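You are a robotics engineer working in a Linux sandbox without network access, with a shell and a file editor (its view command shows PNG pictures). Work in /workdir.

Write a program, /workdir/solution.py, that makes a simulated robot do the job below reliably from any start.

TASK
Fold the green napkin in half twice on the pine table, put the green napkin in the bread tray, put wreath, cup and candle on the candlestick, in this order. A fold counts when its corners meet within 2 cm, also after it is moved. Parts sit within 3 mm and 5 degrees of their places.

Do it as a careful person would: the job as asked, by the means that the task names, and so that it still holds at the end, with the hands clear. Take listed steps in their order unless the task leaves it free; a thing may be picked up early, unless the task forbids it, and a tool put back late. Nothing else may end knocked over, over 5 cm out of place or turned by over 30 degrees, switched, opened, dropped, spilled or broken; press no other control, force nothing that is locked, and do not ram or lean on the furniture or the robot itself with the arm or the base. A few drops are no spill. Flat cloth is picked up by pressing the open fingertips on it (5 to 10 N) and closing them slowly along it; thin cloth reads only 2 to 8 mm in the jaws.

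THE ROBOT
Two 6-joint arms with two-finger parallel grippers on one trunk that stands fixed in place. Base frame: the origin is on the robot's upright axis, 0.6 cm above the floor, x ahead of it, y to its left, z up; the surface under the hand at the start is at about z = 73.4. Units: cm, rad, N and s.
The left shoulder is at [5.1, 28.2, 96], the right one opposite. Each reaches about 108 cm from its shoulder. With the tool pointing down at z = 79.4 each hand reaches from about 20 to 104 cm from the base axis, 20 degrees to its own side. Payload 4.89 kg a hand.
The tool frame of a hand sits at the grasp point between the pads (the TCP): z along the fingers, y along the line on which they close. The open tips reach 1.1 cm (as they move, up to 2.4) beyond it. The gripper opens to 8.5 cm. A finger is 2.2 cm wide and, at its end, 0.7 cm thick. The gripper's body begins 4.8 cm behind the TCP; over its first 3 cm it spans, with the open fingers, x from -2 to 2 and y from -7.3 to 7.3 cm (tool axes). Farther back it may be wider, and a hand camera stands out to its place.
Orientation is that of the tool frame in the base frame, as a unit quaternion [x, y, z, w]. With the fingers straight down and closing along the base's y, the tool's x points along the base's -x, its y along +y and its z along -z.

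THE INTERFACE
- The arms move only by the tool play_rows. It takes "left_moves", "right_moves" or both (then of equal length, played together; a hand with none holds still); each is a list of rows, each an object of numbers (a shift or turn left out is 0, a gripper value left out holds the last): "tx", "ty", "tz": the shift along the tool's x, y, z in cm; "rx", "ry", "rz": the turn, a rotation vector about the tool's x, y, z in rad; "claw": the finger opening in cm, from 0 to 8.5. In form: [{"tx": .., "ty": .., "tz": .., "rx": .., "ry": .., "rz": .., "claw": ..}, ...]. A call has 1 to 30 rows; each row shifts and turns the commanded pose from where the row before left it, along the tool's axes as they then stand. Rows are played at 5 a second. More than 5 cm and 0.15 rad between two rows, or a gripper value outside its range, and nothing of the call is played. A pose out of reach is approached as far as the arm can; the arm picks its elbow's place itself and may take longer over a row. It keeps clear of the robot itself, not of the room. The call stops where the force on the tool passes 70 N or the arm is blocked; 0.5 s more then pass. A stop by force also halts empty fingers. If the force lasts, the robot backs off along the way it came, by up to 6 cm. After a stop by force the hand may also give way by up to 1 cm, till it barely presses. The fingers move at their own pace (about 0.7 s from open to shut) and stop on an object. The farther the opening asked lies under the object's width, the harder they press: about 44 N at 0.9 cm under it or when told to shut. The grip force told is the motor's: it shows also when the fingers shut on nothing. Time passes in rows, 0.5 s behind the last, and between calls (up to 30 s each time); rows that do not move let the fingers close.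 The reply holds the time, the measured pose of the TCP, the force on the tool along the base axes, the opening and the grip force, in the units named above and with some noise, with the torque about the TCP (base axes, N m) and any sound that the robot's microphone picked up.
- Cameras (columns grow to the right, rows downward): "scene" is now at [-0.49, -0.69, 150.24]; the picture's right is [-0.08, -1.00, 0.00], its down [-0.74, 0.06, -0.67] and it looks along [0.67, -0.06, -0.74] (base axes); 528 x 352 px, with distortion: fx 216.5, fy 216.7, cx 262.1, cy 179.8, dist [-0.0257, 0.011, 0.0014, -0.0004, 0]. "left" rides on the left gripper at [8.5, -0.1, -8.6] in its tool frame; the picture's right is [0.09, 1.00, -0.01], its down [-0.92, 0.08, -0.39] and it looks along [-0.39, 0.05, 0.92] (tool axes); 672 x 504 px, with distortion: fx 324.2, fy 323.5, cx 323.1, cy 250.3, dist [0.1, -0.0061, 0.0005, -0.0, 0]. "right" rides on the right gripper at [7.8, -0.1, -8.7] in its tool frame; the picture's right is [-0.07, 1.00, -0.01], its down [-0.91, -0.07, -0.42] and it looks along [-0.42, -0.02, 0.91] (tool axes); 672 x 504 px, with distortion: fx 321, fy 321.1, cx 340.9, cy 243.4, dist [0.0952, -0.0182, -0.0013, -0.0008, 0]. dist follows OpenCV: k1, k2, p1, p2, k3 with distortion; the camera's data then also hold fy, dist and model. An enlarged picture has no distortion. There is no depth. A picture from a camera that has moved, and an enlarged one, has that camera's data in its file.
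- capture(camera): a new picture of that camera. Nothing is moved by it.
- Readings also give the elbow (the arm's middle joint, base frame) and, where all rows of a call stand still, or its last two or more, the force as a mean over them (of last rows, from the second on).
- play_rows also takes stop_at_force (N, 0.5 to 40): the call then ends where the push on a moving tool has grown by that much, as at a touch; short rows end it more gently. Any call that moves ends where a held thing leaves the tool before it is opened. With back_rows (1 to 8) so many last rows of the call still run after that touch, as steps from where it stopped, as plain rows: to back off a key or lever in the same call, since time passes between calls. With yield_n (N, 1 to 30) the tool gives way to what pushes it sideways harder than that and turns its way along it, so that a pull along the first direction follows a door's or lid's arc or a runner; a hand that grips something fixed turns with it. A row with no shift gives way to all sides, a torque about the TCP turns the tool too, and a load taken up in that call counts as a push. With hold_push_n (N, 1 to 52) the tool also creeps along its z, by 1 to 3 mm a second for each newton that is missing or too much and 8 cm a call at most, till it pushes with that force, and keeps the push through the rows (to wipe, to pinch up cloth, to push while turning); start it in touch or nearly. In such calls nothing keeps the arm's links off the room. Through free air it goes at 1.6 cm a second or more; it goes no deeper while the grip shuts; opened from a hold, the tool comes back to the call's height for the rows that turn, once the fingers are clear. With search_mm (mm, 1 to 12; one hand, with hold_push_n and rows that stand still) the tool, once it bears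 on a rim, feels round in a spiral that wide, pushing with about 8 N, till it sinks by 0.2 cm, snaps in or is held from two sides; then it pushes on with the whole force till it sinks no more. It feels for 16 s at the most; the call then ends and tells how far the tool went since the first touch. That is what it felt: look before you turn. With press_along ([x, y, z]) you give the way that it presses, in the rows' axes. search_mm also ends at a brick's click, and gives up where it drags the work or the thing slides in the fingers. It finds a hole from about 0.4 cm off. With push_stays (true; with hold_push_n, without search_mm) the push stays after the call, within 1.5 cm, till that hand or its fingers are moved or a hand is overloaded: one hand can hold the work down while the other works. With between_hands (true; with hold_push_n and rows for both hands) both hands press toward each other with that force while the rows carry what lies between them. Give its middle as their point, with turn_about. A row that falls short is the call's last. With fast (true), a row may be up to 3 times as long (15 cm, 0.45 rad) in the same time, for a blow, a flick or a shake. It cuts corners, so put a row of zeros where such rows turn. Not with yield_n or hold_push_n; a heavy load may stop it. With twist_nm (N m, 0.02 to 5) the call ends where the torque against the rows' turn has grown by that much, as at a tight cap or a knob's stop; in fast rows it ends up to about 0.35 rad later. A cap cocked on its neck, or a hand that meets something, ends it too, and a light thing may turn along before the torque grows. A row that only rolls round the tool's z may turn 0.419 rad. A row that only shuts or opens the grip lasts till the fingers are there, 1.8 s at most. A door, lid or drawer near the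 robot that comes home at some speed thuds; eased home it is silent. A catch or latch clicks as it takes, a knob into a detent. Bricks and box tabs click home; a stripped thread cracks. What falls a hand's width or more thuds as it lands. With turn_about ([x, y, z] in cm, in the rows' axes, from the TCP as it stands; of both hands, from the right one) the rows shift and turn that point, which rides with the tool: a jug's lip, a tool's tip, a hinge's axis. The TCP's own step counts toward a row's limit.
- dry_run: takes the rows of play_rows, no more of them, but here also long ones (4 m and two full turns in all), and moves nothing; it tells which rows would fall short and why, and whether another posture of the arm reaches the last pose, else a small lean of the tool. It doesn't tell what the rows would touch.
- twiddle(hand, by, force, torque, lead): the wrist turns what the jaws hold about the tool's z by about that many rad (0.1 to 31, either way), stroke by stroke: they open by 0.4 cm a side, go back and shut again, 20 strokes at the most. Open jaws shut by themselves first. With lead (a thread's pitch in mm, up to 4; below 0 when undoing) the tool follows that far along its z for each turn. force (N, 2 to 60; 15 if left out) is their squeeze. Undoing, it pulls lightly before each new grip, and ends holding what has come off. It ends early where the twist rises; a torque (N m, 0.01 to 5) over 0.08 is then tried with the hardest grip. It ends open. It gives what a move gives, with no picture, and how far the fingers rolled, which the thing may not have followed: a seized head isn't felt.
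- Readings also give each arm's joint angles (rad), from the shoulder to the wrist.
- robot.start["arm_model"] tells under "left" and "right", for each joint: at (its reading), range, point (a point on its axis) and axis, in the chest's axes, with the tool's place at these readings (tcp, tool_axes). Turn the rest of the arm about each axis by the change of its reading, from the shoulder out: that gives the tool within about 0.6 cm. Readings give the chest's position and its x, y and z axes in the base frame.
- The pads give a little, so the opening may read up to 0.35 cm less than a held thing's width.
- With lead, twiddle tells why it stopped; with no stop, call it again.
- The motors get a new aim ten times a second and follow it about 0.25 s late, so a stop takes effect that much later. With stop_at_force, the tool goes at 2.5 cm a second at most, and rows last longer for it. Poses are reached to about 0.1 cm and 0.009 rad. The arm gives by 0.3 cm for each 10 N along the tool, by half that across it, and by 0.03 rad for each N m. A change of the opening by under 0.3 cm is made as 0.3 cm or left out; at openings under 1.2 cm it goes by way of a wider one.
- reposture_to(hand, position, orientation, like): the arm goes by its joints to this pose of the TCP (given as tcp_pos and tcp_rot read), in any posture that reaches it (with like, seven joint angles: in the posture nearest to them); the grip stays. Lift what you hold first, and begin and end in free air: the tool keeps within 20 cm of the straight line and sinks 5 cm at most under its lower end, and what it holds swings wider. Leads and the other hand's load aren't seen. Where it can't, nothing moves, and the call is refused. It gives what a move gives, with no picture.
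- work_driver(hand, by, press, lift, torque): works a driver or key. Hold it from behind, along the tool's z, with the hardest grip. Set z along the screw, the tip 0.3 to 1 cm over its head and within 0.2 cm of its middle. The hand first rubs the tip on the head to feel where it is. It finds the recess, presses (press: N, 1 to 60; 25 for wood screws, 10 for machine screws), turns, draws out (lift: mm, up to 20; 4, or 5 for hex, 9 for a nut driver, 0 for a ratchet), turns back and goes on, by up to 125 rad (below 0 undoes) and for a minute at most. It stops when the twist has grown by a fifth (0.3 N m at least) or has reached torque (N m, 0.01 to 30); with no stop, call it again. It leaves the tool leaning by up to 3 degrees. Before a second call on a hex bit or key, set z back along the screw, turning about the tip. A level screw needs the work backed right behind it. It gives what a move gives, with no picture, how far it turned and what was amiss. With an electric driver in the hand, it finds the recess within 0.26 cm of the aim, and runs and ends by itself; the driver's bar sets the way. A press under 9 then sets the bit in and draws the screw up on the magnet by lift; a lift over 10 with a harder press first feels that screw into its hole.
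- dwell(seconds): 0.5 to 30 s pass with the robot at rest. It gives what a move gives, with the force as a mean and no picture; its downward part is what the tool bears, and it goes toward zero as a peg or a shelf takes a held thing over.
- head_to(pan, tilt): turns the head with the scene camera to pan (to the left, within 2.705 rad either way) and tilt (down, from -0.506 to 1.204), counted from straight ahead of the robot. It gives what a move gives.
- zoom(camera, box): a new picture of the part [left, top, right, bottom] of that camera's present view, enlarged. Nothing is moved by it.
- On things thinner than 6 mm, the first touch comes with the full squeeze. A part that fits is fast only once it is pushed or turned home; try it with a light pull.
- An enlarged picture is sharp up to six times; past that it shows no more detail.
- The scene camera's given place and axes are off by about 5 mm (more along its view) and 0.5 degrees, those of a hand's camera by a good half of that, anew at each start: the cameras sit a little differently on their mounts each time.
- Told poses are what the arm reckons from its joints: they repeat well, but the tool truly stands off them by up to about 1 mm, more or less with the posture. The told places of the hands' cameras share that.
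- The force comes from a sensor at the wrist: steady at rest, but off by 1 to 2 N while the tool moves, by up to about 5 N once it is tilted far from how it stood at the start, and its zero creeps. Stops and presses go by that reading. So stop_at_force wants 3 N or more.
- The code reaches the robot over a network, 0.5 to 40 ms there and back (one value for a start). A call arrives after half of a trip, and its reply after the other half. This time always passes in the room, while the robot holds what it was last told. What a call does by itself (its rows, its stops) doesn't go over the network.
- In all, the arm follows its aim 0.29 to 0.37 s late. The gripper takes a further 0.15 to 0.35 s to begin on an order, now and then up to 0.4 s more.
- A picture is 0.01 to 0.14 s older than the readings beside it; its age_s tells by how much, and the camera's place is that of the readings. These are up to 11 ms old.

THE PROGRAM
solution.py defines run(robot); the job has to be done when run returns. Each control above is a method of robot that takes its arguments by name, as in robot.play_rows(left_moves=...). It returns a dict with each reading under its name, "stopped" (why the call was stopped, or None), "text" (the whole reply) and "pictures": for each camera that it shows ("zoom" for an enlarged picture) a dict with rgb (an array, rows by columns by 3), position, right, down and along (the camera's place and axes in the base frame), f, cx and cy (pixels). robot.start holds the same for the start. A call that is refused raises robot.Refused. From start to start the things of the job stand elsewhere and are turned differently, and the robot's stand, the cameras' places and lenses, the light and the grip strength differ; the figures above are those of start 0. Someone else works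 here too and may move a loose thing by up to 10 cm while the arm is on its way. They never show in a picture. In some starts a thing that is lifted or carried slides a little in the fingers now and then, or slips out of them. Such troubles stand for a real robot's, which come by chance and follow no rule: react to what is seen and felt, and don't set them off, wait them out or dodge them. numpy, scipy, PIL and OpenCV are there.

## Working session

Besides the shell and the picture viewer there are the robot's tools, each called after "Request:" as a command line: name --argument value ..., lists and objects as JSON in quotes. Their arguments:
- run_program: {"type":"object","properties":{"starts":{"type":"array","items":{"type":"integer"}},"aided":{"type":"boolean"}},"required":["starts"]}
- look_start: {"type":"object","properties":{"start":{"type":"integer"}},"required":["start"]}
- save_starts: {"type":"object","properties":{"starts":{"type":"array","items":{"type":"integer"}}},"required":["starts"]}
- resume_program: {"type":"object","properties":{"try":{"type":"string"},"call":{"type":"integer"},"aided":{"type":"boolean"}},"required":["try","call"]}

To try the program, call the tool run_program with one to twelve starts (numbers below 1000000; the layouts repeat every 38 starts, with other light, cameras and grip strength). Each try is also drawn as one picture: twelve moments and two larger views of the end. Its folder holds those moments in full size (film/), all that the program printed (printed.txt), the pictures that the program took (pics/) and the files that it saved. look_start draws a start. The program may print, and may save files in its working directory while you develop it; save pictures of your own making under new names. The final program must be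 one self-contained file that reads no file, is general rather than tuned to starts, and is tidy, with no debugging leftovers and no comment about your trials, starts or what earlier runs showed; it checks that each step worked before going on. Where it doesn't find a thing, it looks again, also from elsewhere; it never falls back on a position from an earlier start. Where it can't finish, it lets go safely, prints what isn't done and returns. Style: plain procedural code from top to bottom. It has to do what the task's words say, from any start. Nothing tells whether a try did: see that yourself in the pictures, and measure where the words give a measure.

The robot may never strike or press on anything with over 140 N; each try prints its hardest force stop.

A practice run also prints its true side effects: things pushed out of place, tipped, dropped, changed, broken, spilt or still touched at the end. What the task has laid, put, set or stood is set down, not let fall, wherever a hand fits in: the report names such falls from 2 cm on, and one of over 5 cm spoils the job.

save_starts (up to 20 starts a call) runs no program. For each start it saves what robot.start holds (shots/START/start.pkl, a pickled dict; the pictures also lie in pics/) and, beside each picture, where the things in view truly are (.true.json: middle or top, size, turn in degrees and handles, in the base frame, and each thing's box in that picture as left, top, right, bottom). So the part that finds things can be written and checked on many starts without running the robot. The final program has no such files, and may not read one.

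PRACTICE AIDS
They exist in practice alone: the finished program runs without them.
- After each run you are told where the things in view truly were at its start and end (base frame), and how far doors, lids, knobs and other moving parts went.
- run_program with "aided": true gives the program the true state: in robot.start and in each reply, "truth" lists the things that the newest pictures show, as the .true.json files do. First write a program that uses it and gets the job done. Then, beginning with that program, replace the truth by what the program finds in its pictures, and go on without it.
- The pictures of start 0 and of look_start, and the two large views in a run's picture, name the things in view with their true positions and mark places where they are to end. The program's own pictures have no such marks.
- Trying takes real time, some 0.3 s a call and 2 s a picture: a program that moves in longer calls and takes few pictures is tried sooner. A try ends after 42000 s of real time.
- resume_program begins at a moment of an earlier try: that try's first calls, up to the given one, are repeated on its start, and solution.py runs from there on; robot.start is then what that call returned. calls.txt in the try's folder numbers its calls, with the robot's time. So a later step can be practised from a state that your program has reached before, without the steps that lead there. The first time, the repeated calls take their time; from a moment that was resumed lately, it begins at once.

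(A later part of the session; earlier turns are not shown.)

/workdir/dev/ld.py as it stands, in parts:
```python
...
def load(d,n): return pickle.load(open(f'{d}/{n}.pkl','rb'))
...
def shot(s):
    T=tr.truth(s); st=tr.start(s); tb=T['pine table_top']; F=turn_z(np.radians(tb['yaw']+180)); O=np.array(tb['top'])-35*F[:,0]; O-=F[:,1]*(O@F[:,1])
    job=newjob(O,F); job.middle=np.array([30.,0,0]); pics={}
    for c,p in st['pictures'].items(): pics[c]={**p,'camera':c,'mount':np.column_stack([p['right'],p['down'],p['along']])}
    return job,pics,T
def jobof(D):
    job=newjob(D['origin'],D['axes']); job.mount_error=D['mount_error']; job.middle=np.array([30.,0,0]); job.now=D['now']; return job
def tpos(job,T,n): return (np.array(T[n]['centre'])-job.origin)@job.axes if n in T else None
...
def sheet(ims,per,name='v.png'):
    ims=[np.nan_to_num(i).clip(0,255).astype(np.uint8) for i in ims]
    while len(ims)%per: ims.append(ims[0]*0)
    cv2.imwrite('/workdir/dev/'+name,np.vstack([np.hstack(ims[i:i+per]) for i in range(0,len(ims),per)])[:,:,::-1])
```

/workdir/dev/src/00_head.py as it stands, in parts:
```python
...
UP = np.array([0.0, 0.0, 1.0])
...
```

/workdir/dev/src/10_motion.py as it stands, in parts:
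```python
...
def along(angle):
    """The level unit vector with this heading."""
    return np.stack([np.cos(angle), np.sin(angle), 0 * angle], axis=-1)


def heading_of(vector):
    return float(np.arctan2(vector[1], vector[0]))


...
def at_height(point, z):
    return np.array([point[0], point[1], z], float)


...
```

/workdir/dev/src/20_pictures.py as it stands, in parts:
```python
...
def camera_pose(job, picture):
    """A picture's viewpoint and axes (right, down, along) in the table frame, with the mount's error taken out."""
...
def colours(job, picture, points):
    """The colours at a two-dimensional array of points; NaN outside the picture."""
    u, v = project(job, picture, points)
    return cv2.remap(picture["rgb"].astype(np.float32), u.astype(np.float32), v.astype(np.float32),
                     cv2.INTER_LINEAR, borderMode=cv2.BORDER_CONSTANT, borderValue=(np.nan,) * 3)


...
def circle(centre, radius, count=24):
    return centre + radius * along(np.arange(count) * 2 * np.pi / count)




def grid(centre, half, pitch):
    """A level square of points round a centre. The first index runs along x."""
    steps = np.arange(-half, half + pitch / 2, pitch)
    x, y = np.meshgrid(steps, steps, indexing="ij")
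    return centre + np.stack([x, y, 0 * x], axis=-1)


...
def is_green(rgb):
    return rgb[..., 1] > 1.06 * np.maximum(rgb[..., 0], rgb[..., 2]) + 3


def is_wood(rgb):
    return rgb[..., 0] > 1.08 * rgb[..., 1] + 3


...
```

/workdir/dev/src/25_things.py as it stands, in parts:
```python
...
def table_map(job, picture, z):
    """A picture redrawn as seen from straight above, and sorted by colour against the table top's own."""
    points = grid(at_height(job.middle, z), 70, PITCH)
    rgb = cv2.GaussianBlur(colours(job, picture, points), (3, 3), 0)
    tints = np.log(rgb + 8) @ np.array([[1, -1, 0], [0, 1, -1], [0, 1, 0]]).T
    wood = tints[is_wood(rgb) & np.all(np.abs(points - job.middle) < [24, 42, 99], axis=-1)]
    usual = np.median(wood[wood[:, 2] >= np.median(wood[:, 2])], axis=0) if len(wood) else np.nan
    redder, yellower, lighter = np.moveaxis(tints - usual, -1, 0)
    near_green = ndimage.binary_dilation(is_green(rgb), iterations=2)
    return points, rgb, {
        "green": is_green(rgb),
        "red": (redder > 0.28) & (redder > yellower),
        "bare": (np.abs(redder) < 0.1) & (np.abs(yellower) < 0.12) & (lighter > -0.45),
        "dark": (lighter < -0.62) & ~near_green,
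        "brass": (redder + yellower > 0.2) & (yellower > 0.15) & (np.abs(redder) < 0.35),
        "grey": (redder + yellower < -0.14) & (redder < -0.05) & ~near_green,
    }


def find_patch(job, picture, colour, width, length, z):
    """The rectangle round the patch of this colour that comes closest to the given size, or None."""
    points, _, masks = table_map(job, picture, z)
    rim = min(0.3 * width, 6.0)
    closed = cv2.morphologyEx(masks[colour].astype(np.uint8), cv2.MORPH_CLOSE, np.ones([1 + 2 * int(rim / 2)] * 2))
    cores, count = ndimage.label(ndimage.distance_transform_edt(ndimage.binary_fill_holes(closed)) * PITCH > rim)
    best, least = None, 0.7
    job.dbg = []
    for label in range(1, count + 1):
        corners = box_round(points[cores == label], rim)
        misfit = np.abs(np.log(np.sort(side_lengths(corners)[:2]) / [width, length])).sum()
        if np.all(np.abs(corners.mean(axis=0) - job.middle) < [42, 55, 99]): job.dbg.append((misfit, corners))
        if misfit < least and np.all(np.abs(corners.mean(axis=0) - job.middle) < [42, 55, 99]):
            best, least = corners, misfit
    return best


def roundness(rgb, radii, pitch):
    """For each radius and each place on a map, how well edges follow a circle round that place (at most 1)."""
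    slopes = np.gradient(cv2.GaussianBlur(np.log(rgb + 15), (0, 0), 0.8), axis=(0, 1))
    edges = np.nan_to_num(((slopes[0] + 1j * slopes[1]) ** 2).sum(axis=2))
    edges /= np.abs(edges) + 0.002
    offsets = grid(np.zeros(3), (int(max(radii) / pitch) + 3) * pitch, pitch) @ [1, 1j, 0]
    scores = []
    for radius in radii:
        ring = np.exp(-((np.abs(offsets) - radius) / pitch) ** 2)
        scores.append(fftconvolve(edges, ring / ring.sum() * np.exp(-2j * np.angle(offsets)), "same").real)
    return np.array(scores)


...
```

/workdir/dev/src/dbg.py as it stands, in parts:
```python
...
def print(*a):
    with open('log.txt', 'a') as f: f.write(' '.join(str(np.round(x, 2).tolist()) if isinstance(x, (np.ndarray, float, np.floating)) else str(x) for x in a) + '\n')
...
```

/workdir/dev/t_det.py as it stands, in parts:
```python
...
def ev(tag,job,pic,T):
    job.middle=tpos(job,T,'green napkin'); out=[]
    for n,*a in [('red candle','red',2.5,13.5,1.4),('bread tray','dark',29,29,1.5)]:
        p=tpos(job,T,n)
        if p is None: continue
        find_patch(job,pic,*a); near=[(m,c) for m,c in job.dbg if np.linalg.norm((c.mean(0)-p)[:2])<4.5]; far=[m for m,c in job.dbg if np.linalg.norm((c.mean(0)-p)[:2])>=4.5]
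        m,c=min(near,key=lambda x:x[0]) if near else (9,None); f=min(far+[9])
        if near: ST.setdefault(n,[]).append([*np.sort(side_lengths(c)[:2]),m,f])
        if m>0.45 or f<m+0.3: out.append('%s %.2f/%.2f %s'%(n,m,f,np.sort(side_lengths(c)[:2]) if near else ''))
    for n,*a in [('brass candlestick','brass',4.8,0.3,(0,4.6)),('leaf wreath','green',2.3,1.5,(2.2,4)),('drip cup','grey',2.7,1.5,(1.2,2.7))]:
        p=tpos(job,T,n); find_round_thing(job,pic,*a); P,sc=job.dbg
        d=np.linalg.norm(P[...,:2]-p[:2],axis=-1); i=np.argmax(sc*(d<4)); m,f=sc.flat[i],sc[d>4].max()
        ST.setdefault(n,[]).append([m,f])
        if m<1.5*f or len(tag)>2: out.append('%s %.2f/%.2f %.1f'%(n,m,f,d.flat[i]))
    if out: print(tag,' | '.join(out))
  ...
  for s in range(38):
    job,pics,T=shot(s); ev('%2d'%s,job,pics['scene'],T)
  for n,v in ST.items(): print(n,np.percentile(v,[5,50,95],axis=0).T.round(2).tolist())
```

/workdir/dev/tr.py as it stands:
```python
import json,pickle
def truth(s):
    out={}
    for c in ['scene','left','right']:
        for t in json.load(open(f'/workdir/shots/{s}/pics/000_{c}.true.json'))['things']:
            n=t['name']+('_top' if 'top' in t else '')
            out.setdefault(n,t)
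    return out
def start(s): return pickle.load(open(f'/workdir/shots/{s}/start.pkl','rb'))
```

```bash
cd /workdir/dev; cat > t_col2.py <<'E'
exec(open('/workdir/dev/ld.py').read())
ims=[]; S={}
for s in range(38):
    job,pics,T=shot(s); job.middle=tpos(job,T,'green napkin')
    for cam in ('left','scene'):
        pts=grid(job.middle*[1,1,0],70,0.5); rgb=colours(job,pics[cam],pts); M=np.array([[1, -1, 0], [0, 1, -1], [0, 1, 0]]).T
        t=np.log(rgb+8)@M; w=t[is_wood(rgb)&np.all(abs(pts-job.middle)<[24,42,99],-1)]; u=np.median(w[w[:,2]>=np.median(w[:,2])],0)
        S.setdefault((cam,'table'),[]).append(np.r_[u,u*0])
        for n,r0,r1,z in [('leaf wreath',2.3,3.4,0.6),('drip cup',1.7,2.5,0.8),('red candle',0,0.6,1.5),('brass candlestick',2.5,4,0.6)]:
            p=at_height(tpos(job,T,n),z); g=grid(p,8,0.2); c=colours(job,pics[cam],g); d=np.linalg.norm(g-p,axis=-1)
            if cam=='left': ims.append(c)
            v=np.median(np.log(c[(d>=r0)&(d<=r1)]+8)@M,0); S.setdefault((cam,n),[]).append(np.r_[v,v-u])
sheet(ims,20)
for k,v in S.items(): print(k,np.nanpercentile(v,[10,50,90],axis=0).T.round(2).tolist())
E
python3 t_col2.py
```

```text
('left', 'table') [[0.24, 0.31, 0.36], [0.34, 0.44, 0.63], [4.73, 4.84, 4.97], [0.0, 0.0, 0.0], [0.0, 0.0, 0.0], [0.0, 0.0, 0.0]]
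('left', 'leaf wreath') [[-0.27, -0.18, -0.14], [0.35, 0.43, 0.5], [4.2, 4.36, 4.53], [-0.59, -0.49, -0.42], [-0.15, -0.03, 0.08], [-0.6, -0.49, -0.32]]
('left', 'drip cup') [[0.07, 0.11, 0.16], [0.13, 0.19, 0.25], [4.28, 4.47, 4.6], [-0.24, -0.18, -0.14], [-0.38, -0.26, -0.19], [-0.55, -0.41, -0.28]]
('left', 'red candle') [[0.82, 0.97, 1.21], [-0.16, 0.04, 0.32], [3.85, 3.97, 4.06], [0.52, 0.72, 0.83], [-0.72, -0.42, -0.12], [-1.01, -0.88, -0.76]]
('left', 'brass candlestick') [[0.24, 0.32, 0.43], [0.58, 0.78, 1.09], [4.31, 4.44, 4.6], [-0.02, 0.02, 0.1], [0.08, 0.33, 0.65], [-0.51, -0.4, -0.28]]
('scene', 'table') [[0.24, 0.3, 0.36], [0.34, 0.48, 0.57], [4.69, 4.76, 4.91], [0.0, 0.0, 0.0], [0.0, 0.0, 0.0], [0.0, 0.0, 0.0]]
('scene', 'leaf wreath') [[-0.14, -0.07, 0.1], [0.37, 0.42, 0.52], [4.2, 4.34, 4.45], [-0.43, -0.36, -0.23], [-0.12, -0.02, 0.07], [-0.59, -0.47, -0.28]]
('scene', 'drip cup') [[0.12, 0.18, 0.25], [0.18, 0.26, 0.35], [4.29, 4.46, 4.59], [-0.17, -0.11, -0.05], [-0.29, -0.19, -0.1], [-0.45, -0.33, -0.21]]
('scene', 'red candle') [[0.54, 0.75, 0.9], [-0.02, 0.18, 0.39], [3.94, 4.15, 4.46], [0.22, 0.42, 0.59], [-0.54, -0.26, -0.07], [-0.84, -0.64, -0.35]]
('scene', 'brass candlestick') [[0.26, 0.32, 0.44], [0.58, 0.8, 1.01], [4.32, 4.44, 4.62], [-0.02, 0.03, 0.11], [0.12, 0.33, 0.6], [-0.43, -0.32, -0.22]]
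```

View /workdir/dev/v.png

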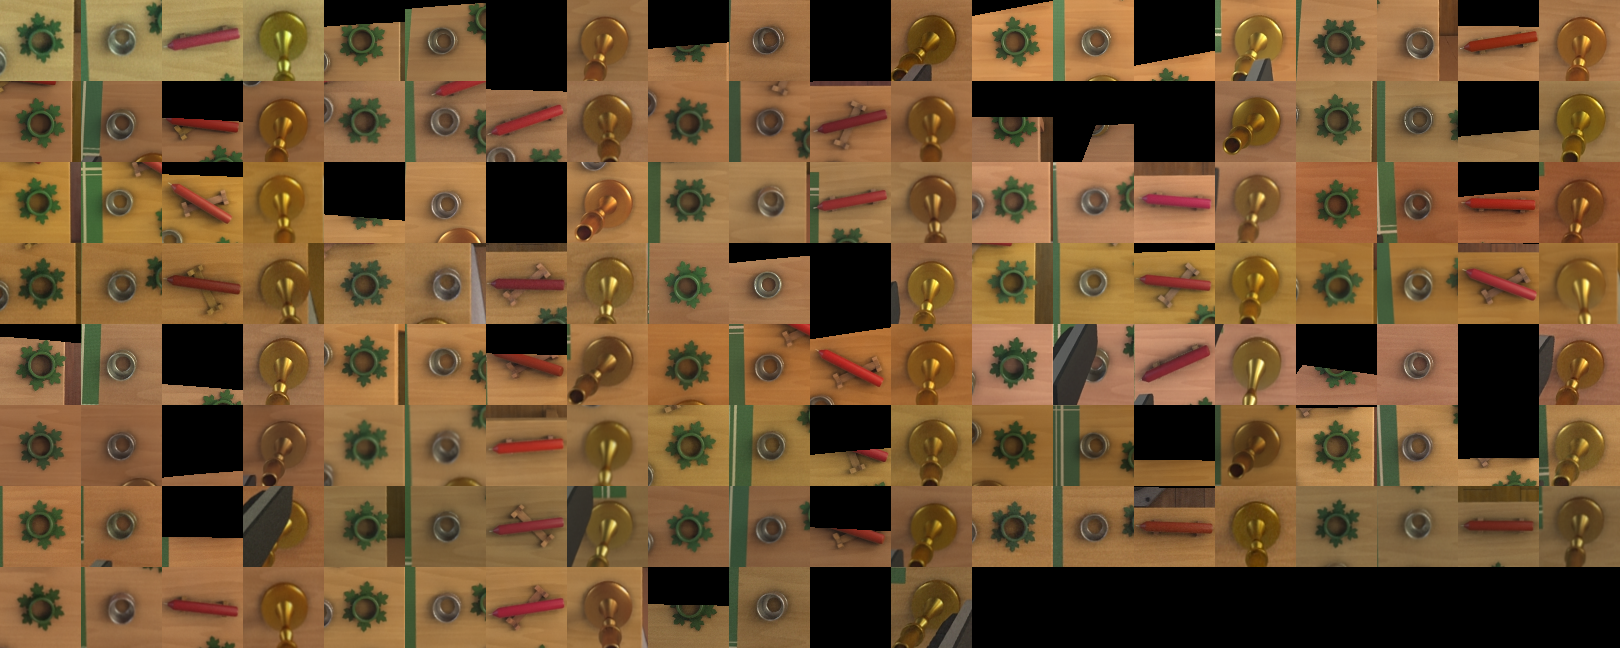

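```bash
cd /workdir/dev; python3 - <<'E'
s=open('src/25_things.py').read()
a=s.index('    near_green = '); b=s.index('def find_patch')
s=s[:a]+'''    return points, rgb, {
        "cloth": is_green(rgb),
        "leaf": (redder < -0.26) & (yellower > -0.25),
        "grey": (redder > -0.32) & (redder < -0.04) & (yellower < -0.08),
        "brass": (redder > -0.15) & (yellower > -0.05),
        "red": (redder > 0.22) & (redder > yellower + 0.15),
        "dark": (lighter < -0.62) & ~is_green(rgb),
        "bare": (np.abs(redder) < 0.1) & (np.abs(yellower) < 0.12) & (lighter > -0.45),
    }


'''+s[b:]
s=s.replace('''        scores.append(fftconvolve(edges, ring / ring.sum() * np.exp(-2j * np.angle(offsets)), "same").real)
''','''        quarters = [np.rot90(ring * (offsets.real > 0) * (offsets.imag >= 0), k) for k in range(4)]
        scores.append(np.min([fftconvolve(edges, arc / arc.sum() * np.exp(-2j * np.angle(offsets)), "same").real
                              for arc in quarters], axis=0))
''')
open('src/25_things.py','w').write(s)
s=open('src/20_pictures.py').read()
s=s.replace('return rgb[..., 0] > 1.08 * rgb[..., 1] + 3','return (rgb[..., 0] > 0.98 * rgb[..., 1]) & (rgb[..., 0] > 1.25 * rgb[..., 2] + 4)')
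open('src/20_pictures.py','w').write(s)
s=open('t_det.py').read()
s=s.replace("'green',2.3","'leaf',2.3").replace("ev('%2d'%s,job,pics['scene'],T)","ev('%2d'%s,job,pics[sys.argv[1]],T)").replace("        if p is None: continue","        if p is None or np.isnan(colours(job,pic,circle(p,7)[None])).any(): continue").replace("p=tpos(job,T,n); find_round","p=tpos(job,T,n)\n        if np.isnan(colours(job,pic,circle(p,4)[None])).any(): continue\n        find_round")
s=s.replace("('bread tray','dark',29,29,1.5)]","('bread tray','dark',29,29,1.5)][:1+(pic['camera']=='scene')]")
open('t_det.py','w').write(s)
E
python3 t_det.py scene > /tmp/a & python3 t_det.py left | tail -n +5 > /tmp/b; wait; cat /tmp/a /tmp/b
```

```text
rt1 brass candlestick 0.52/0.25 0.1 | leaf wreath 0.36/0.19 0.2 | drip cup 0.37/0.14 0.2
t23 brass candlestick 0.62/0.16 0.0 | leaf wreath 0.41/0.22 0.1 | drip cup 0.29/0.16 0.8
t30 brass candlestick 0.49/0.30 0.2 | leaf wreath 0.46/0.23 0.2 | drip cup 0.38/0.21 0.2
rt5 brass candlestick 0.51/0.24 0.4 | leaf wreath 0.49/0.22 0.3 | drip cup 0.36/0.21 0.7
 0 bread tray 0.11/0.12 [27.25 27.75] | leaf wreath 0.28/0.23 0.8
 2 drip cup 0.30/0.25 0.8
 3 drip cup 0.42/0.33 2.4
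 4 leaf wreath 0.32/0.22 1.4
 9 leaf wreath 0.30/0.20 1.5
12 drip cup 0.19/0.26 1.1
13 leaf wreath 0.22/0.19 2.0
14 drip cup 0.34/0.25 0.5
15 brass candlestick 0.40/0.27 0.4 | drip cup 0.41/0.35 1.1
17 leaf wreath 0.25/0.18 0.2
19 brass candlestick 0.03/0.17 3.8
20 drip cup 0.35/0.27 1.0
23 leaf wreath 0.29/0.22 1.8 | drip cup 0.16/0.29 1.1
26 leaf wreath 0.25/0.23 1.9 | drip cup 0.29/0.25 1.7
28 leaf wreath 0.20/0.14 2.4
29 bread tray 9.00/0.56  | leaf wreath 0.27/0.18 1.0
30 drip cup 0.22/0.20 0.9
32 leaf wreath 0.28/0.23 0.4
34 leaf wreath 0.28/0.21 0.8
35 leaf wreath 0.27/0.24 1.5
36 leaf wreath 0.21/0.17 0.7 | drip cup 0.28/0.23 1.2
red candle [[2.25, 2.57, 3.1], [11.81, 13.89, 14.84], [0.01, 0.12, 0.3], [1.83, 9.0, 9.0]]
brass candlestick [[0.4, 0.54, 0.69], [0.17, 0.24, 0.28]]
leaf wreath [[0.22, 0.36, 0.49], [0.13, 0.19, 0.23]]
drip cup [[0.22, 0.38, 0.52], [0.09, 0.21, 0.29]]
bread tray [[26.99, 28.87, 30.45], [27.48, 29.13, 31.13], [0.01, 0.07, 0.13], [0.48, 1.12, 9.0]]
19 brass candlestick 0.25/0.19 0.6
23 drip cup 0.09/0.15 1.8
25 brass candlestick 0.26/0.20 1.7
30 brass candlestick 0.03/0.25 1.5
red candle [[2.0, 2.26, 2.6], [13.03, 13.79, 14.19], [0.04, 0.13, 0.24], [7.88, 9.0, 9.0]]
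brass candlestick [[0.26, 0.48, 0.74], [0.15, 0.19, 0.25]]
leaf wreath [[0.36, 0.48, 0.58], [0.04, 0.18, 0.22]]
drip cup [[0.36, 0.64, 0.77], [0.11, 0.16, 0.23]]
bread tray [[30.66, 30.66, 30.66], [31.12, 31.12, 31.12], [0.13, 0.13, 0.13], [1.08, 1.08, 1.08]]
```

```bash
cd /workdir/dev; cat > t_k.py <<'E'
exec(open('/workdir/dev/ld.py').read())
ims=[]
for d in ['../runs/019_start30','../runs/019_start1']:
  for n in ('k1left','k1right','k1scene'):
    D=load(d,n); D['mount_error']=pickle.load(open(d+'/me.p','rb')); job=jobof(D); T=D['truth']; pic=D['pic']
    top=at_height(tpos(job,T,'brass candlestick'),T['brass candlestick']['size'][2])
    ims.append(colours(job,pic,grid(top,4,0.025)))
    pl,_=camera_pose(job,pic); a=along(heading_of(top-pl)-np.pi/2); g=grid(np.zeros(3),10,0.0625)
    ims.append(colours(job,pic,top+(7-g[...,:1])*UP+g[...,1:2]*a)); print(n,pic['rgb'].shape,heading_of(top-pl),pl-top)
sheet(ims,6)
E
python3 t_k.py
```

```text
k1left (506, 672, 3) -0.501902948388267 [-11.33   6.22   9.07]
k1right (506, 672, 3) 0.9808801924903422 [-16.84 -25.16   8.15]
k1scene (354, 528, 3) 0.34935815735780235 [-79.75 -29.05  66.72]
k1left (506, 672, 3) -0.4959933545995307 [-12.65   6.85   5.74]
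k1right (506, 672, 3) 0.9096676341063692 [-18.67 -24.     7.7 ]
k1scene (354, 528, 3) 0.263325378914409 [-87.17 -23.5   67.23]
```

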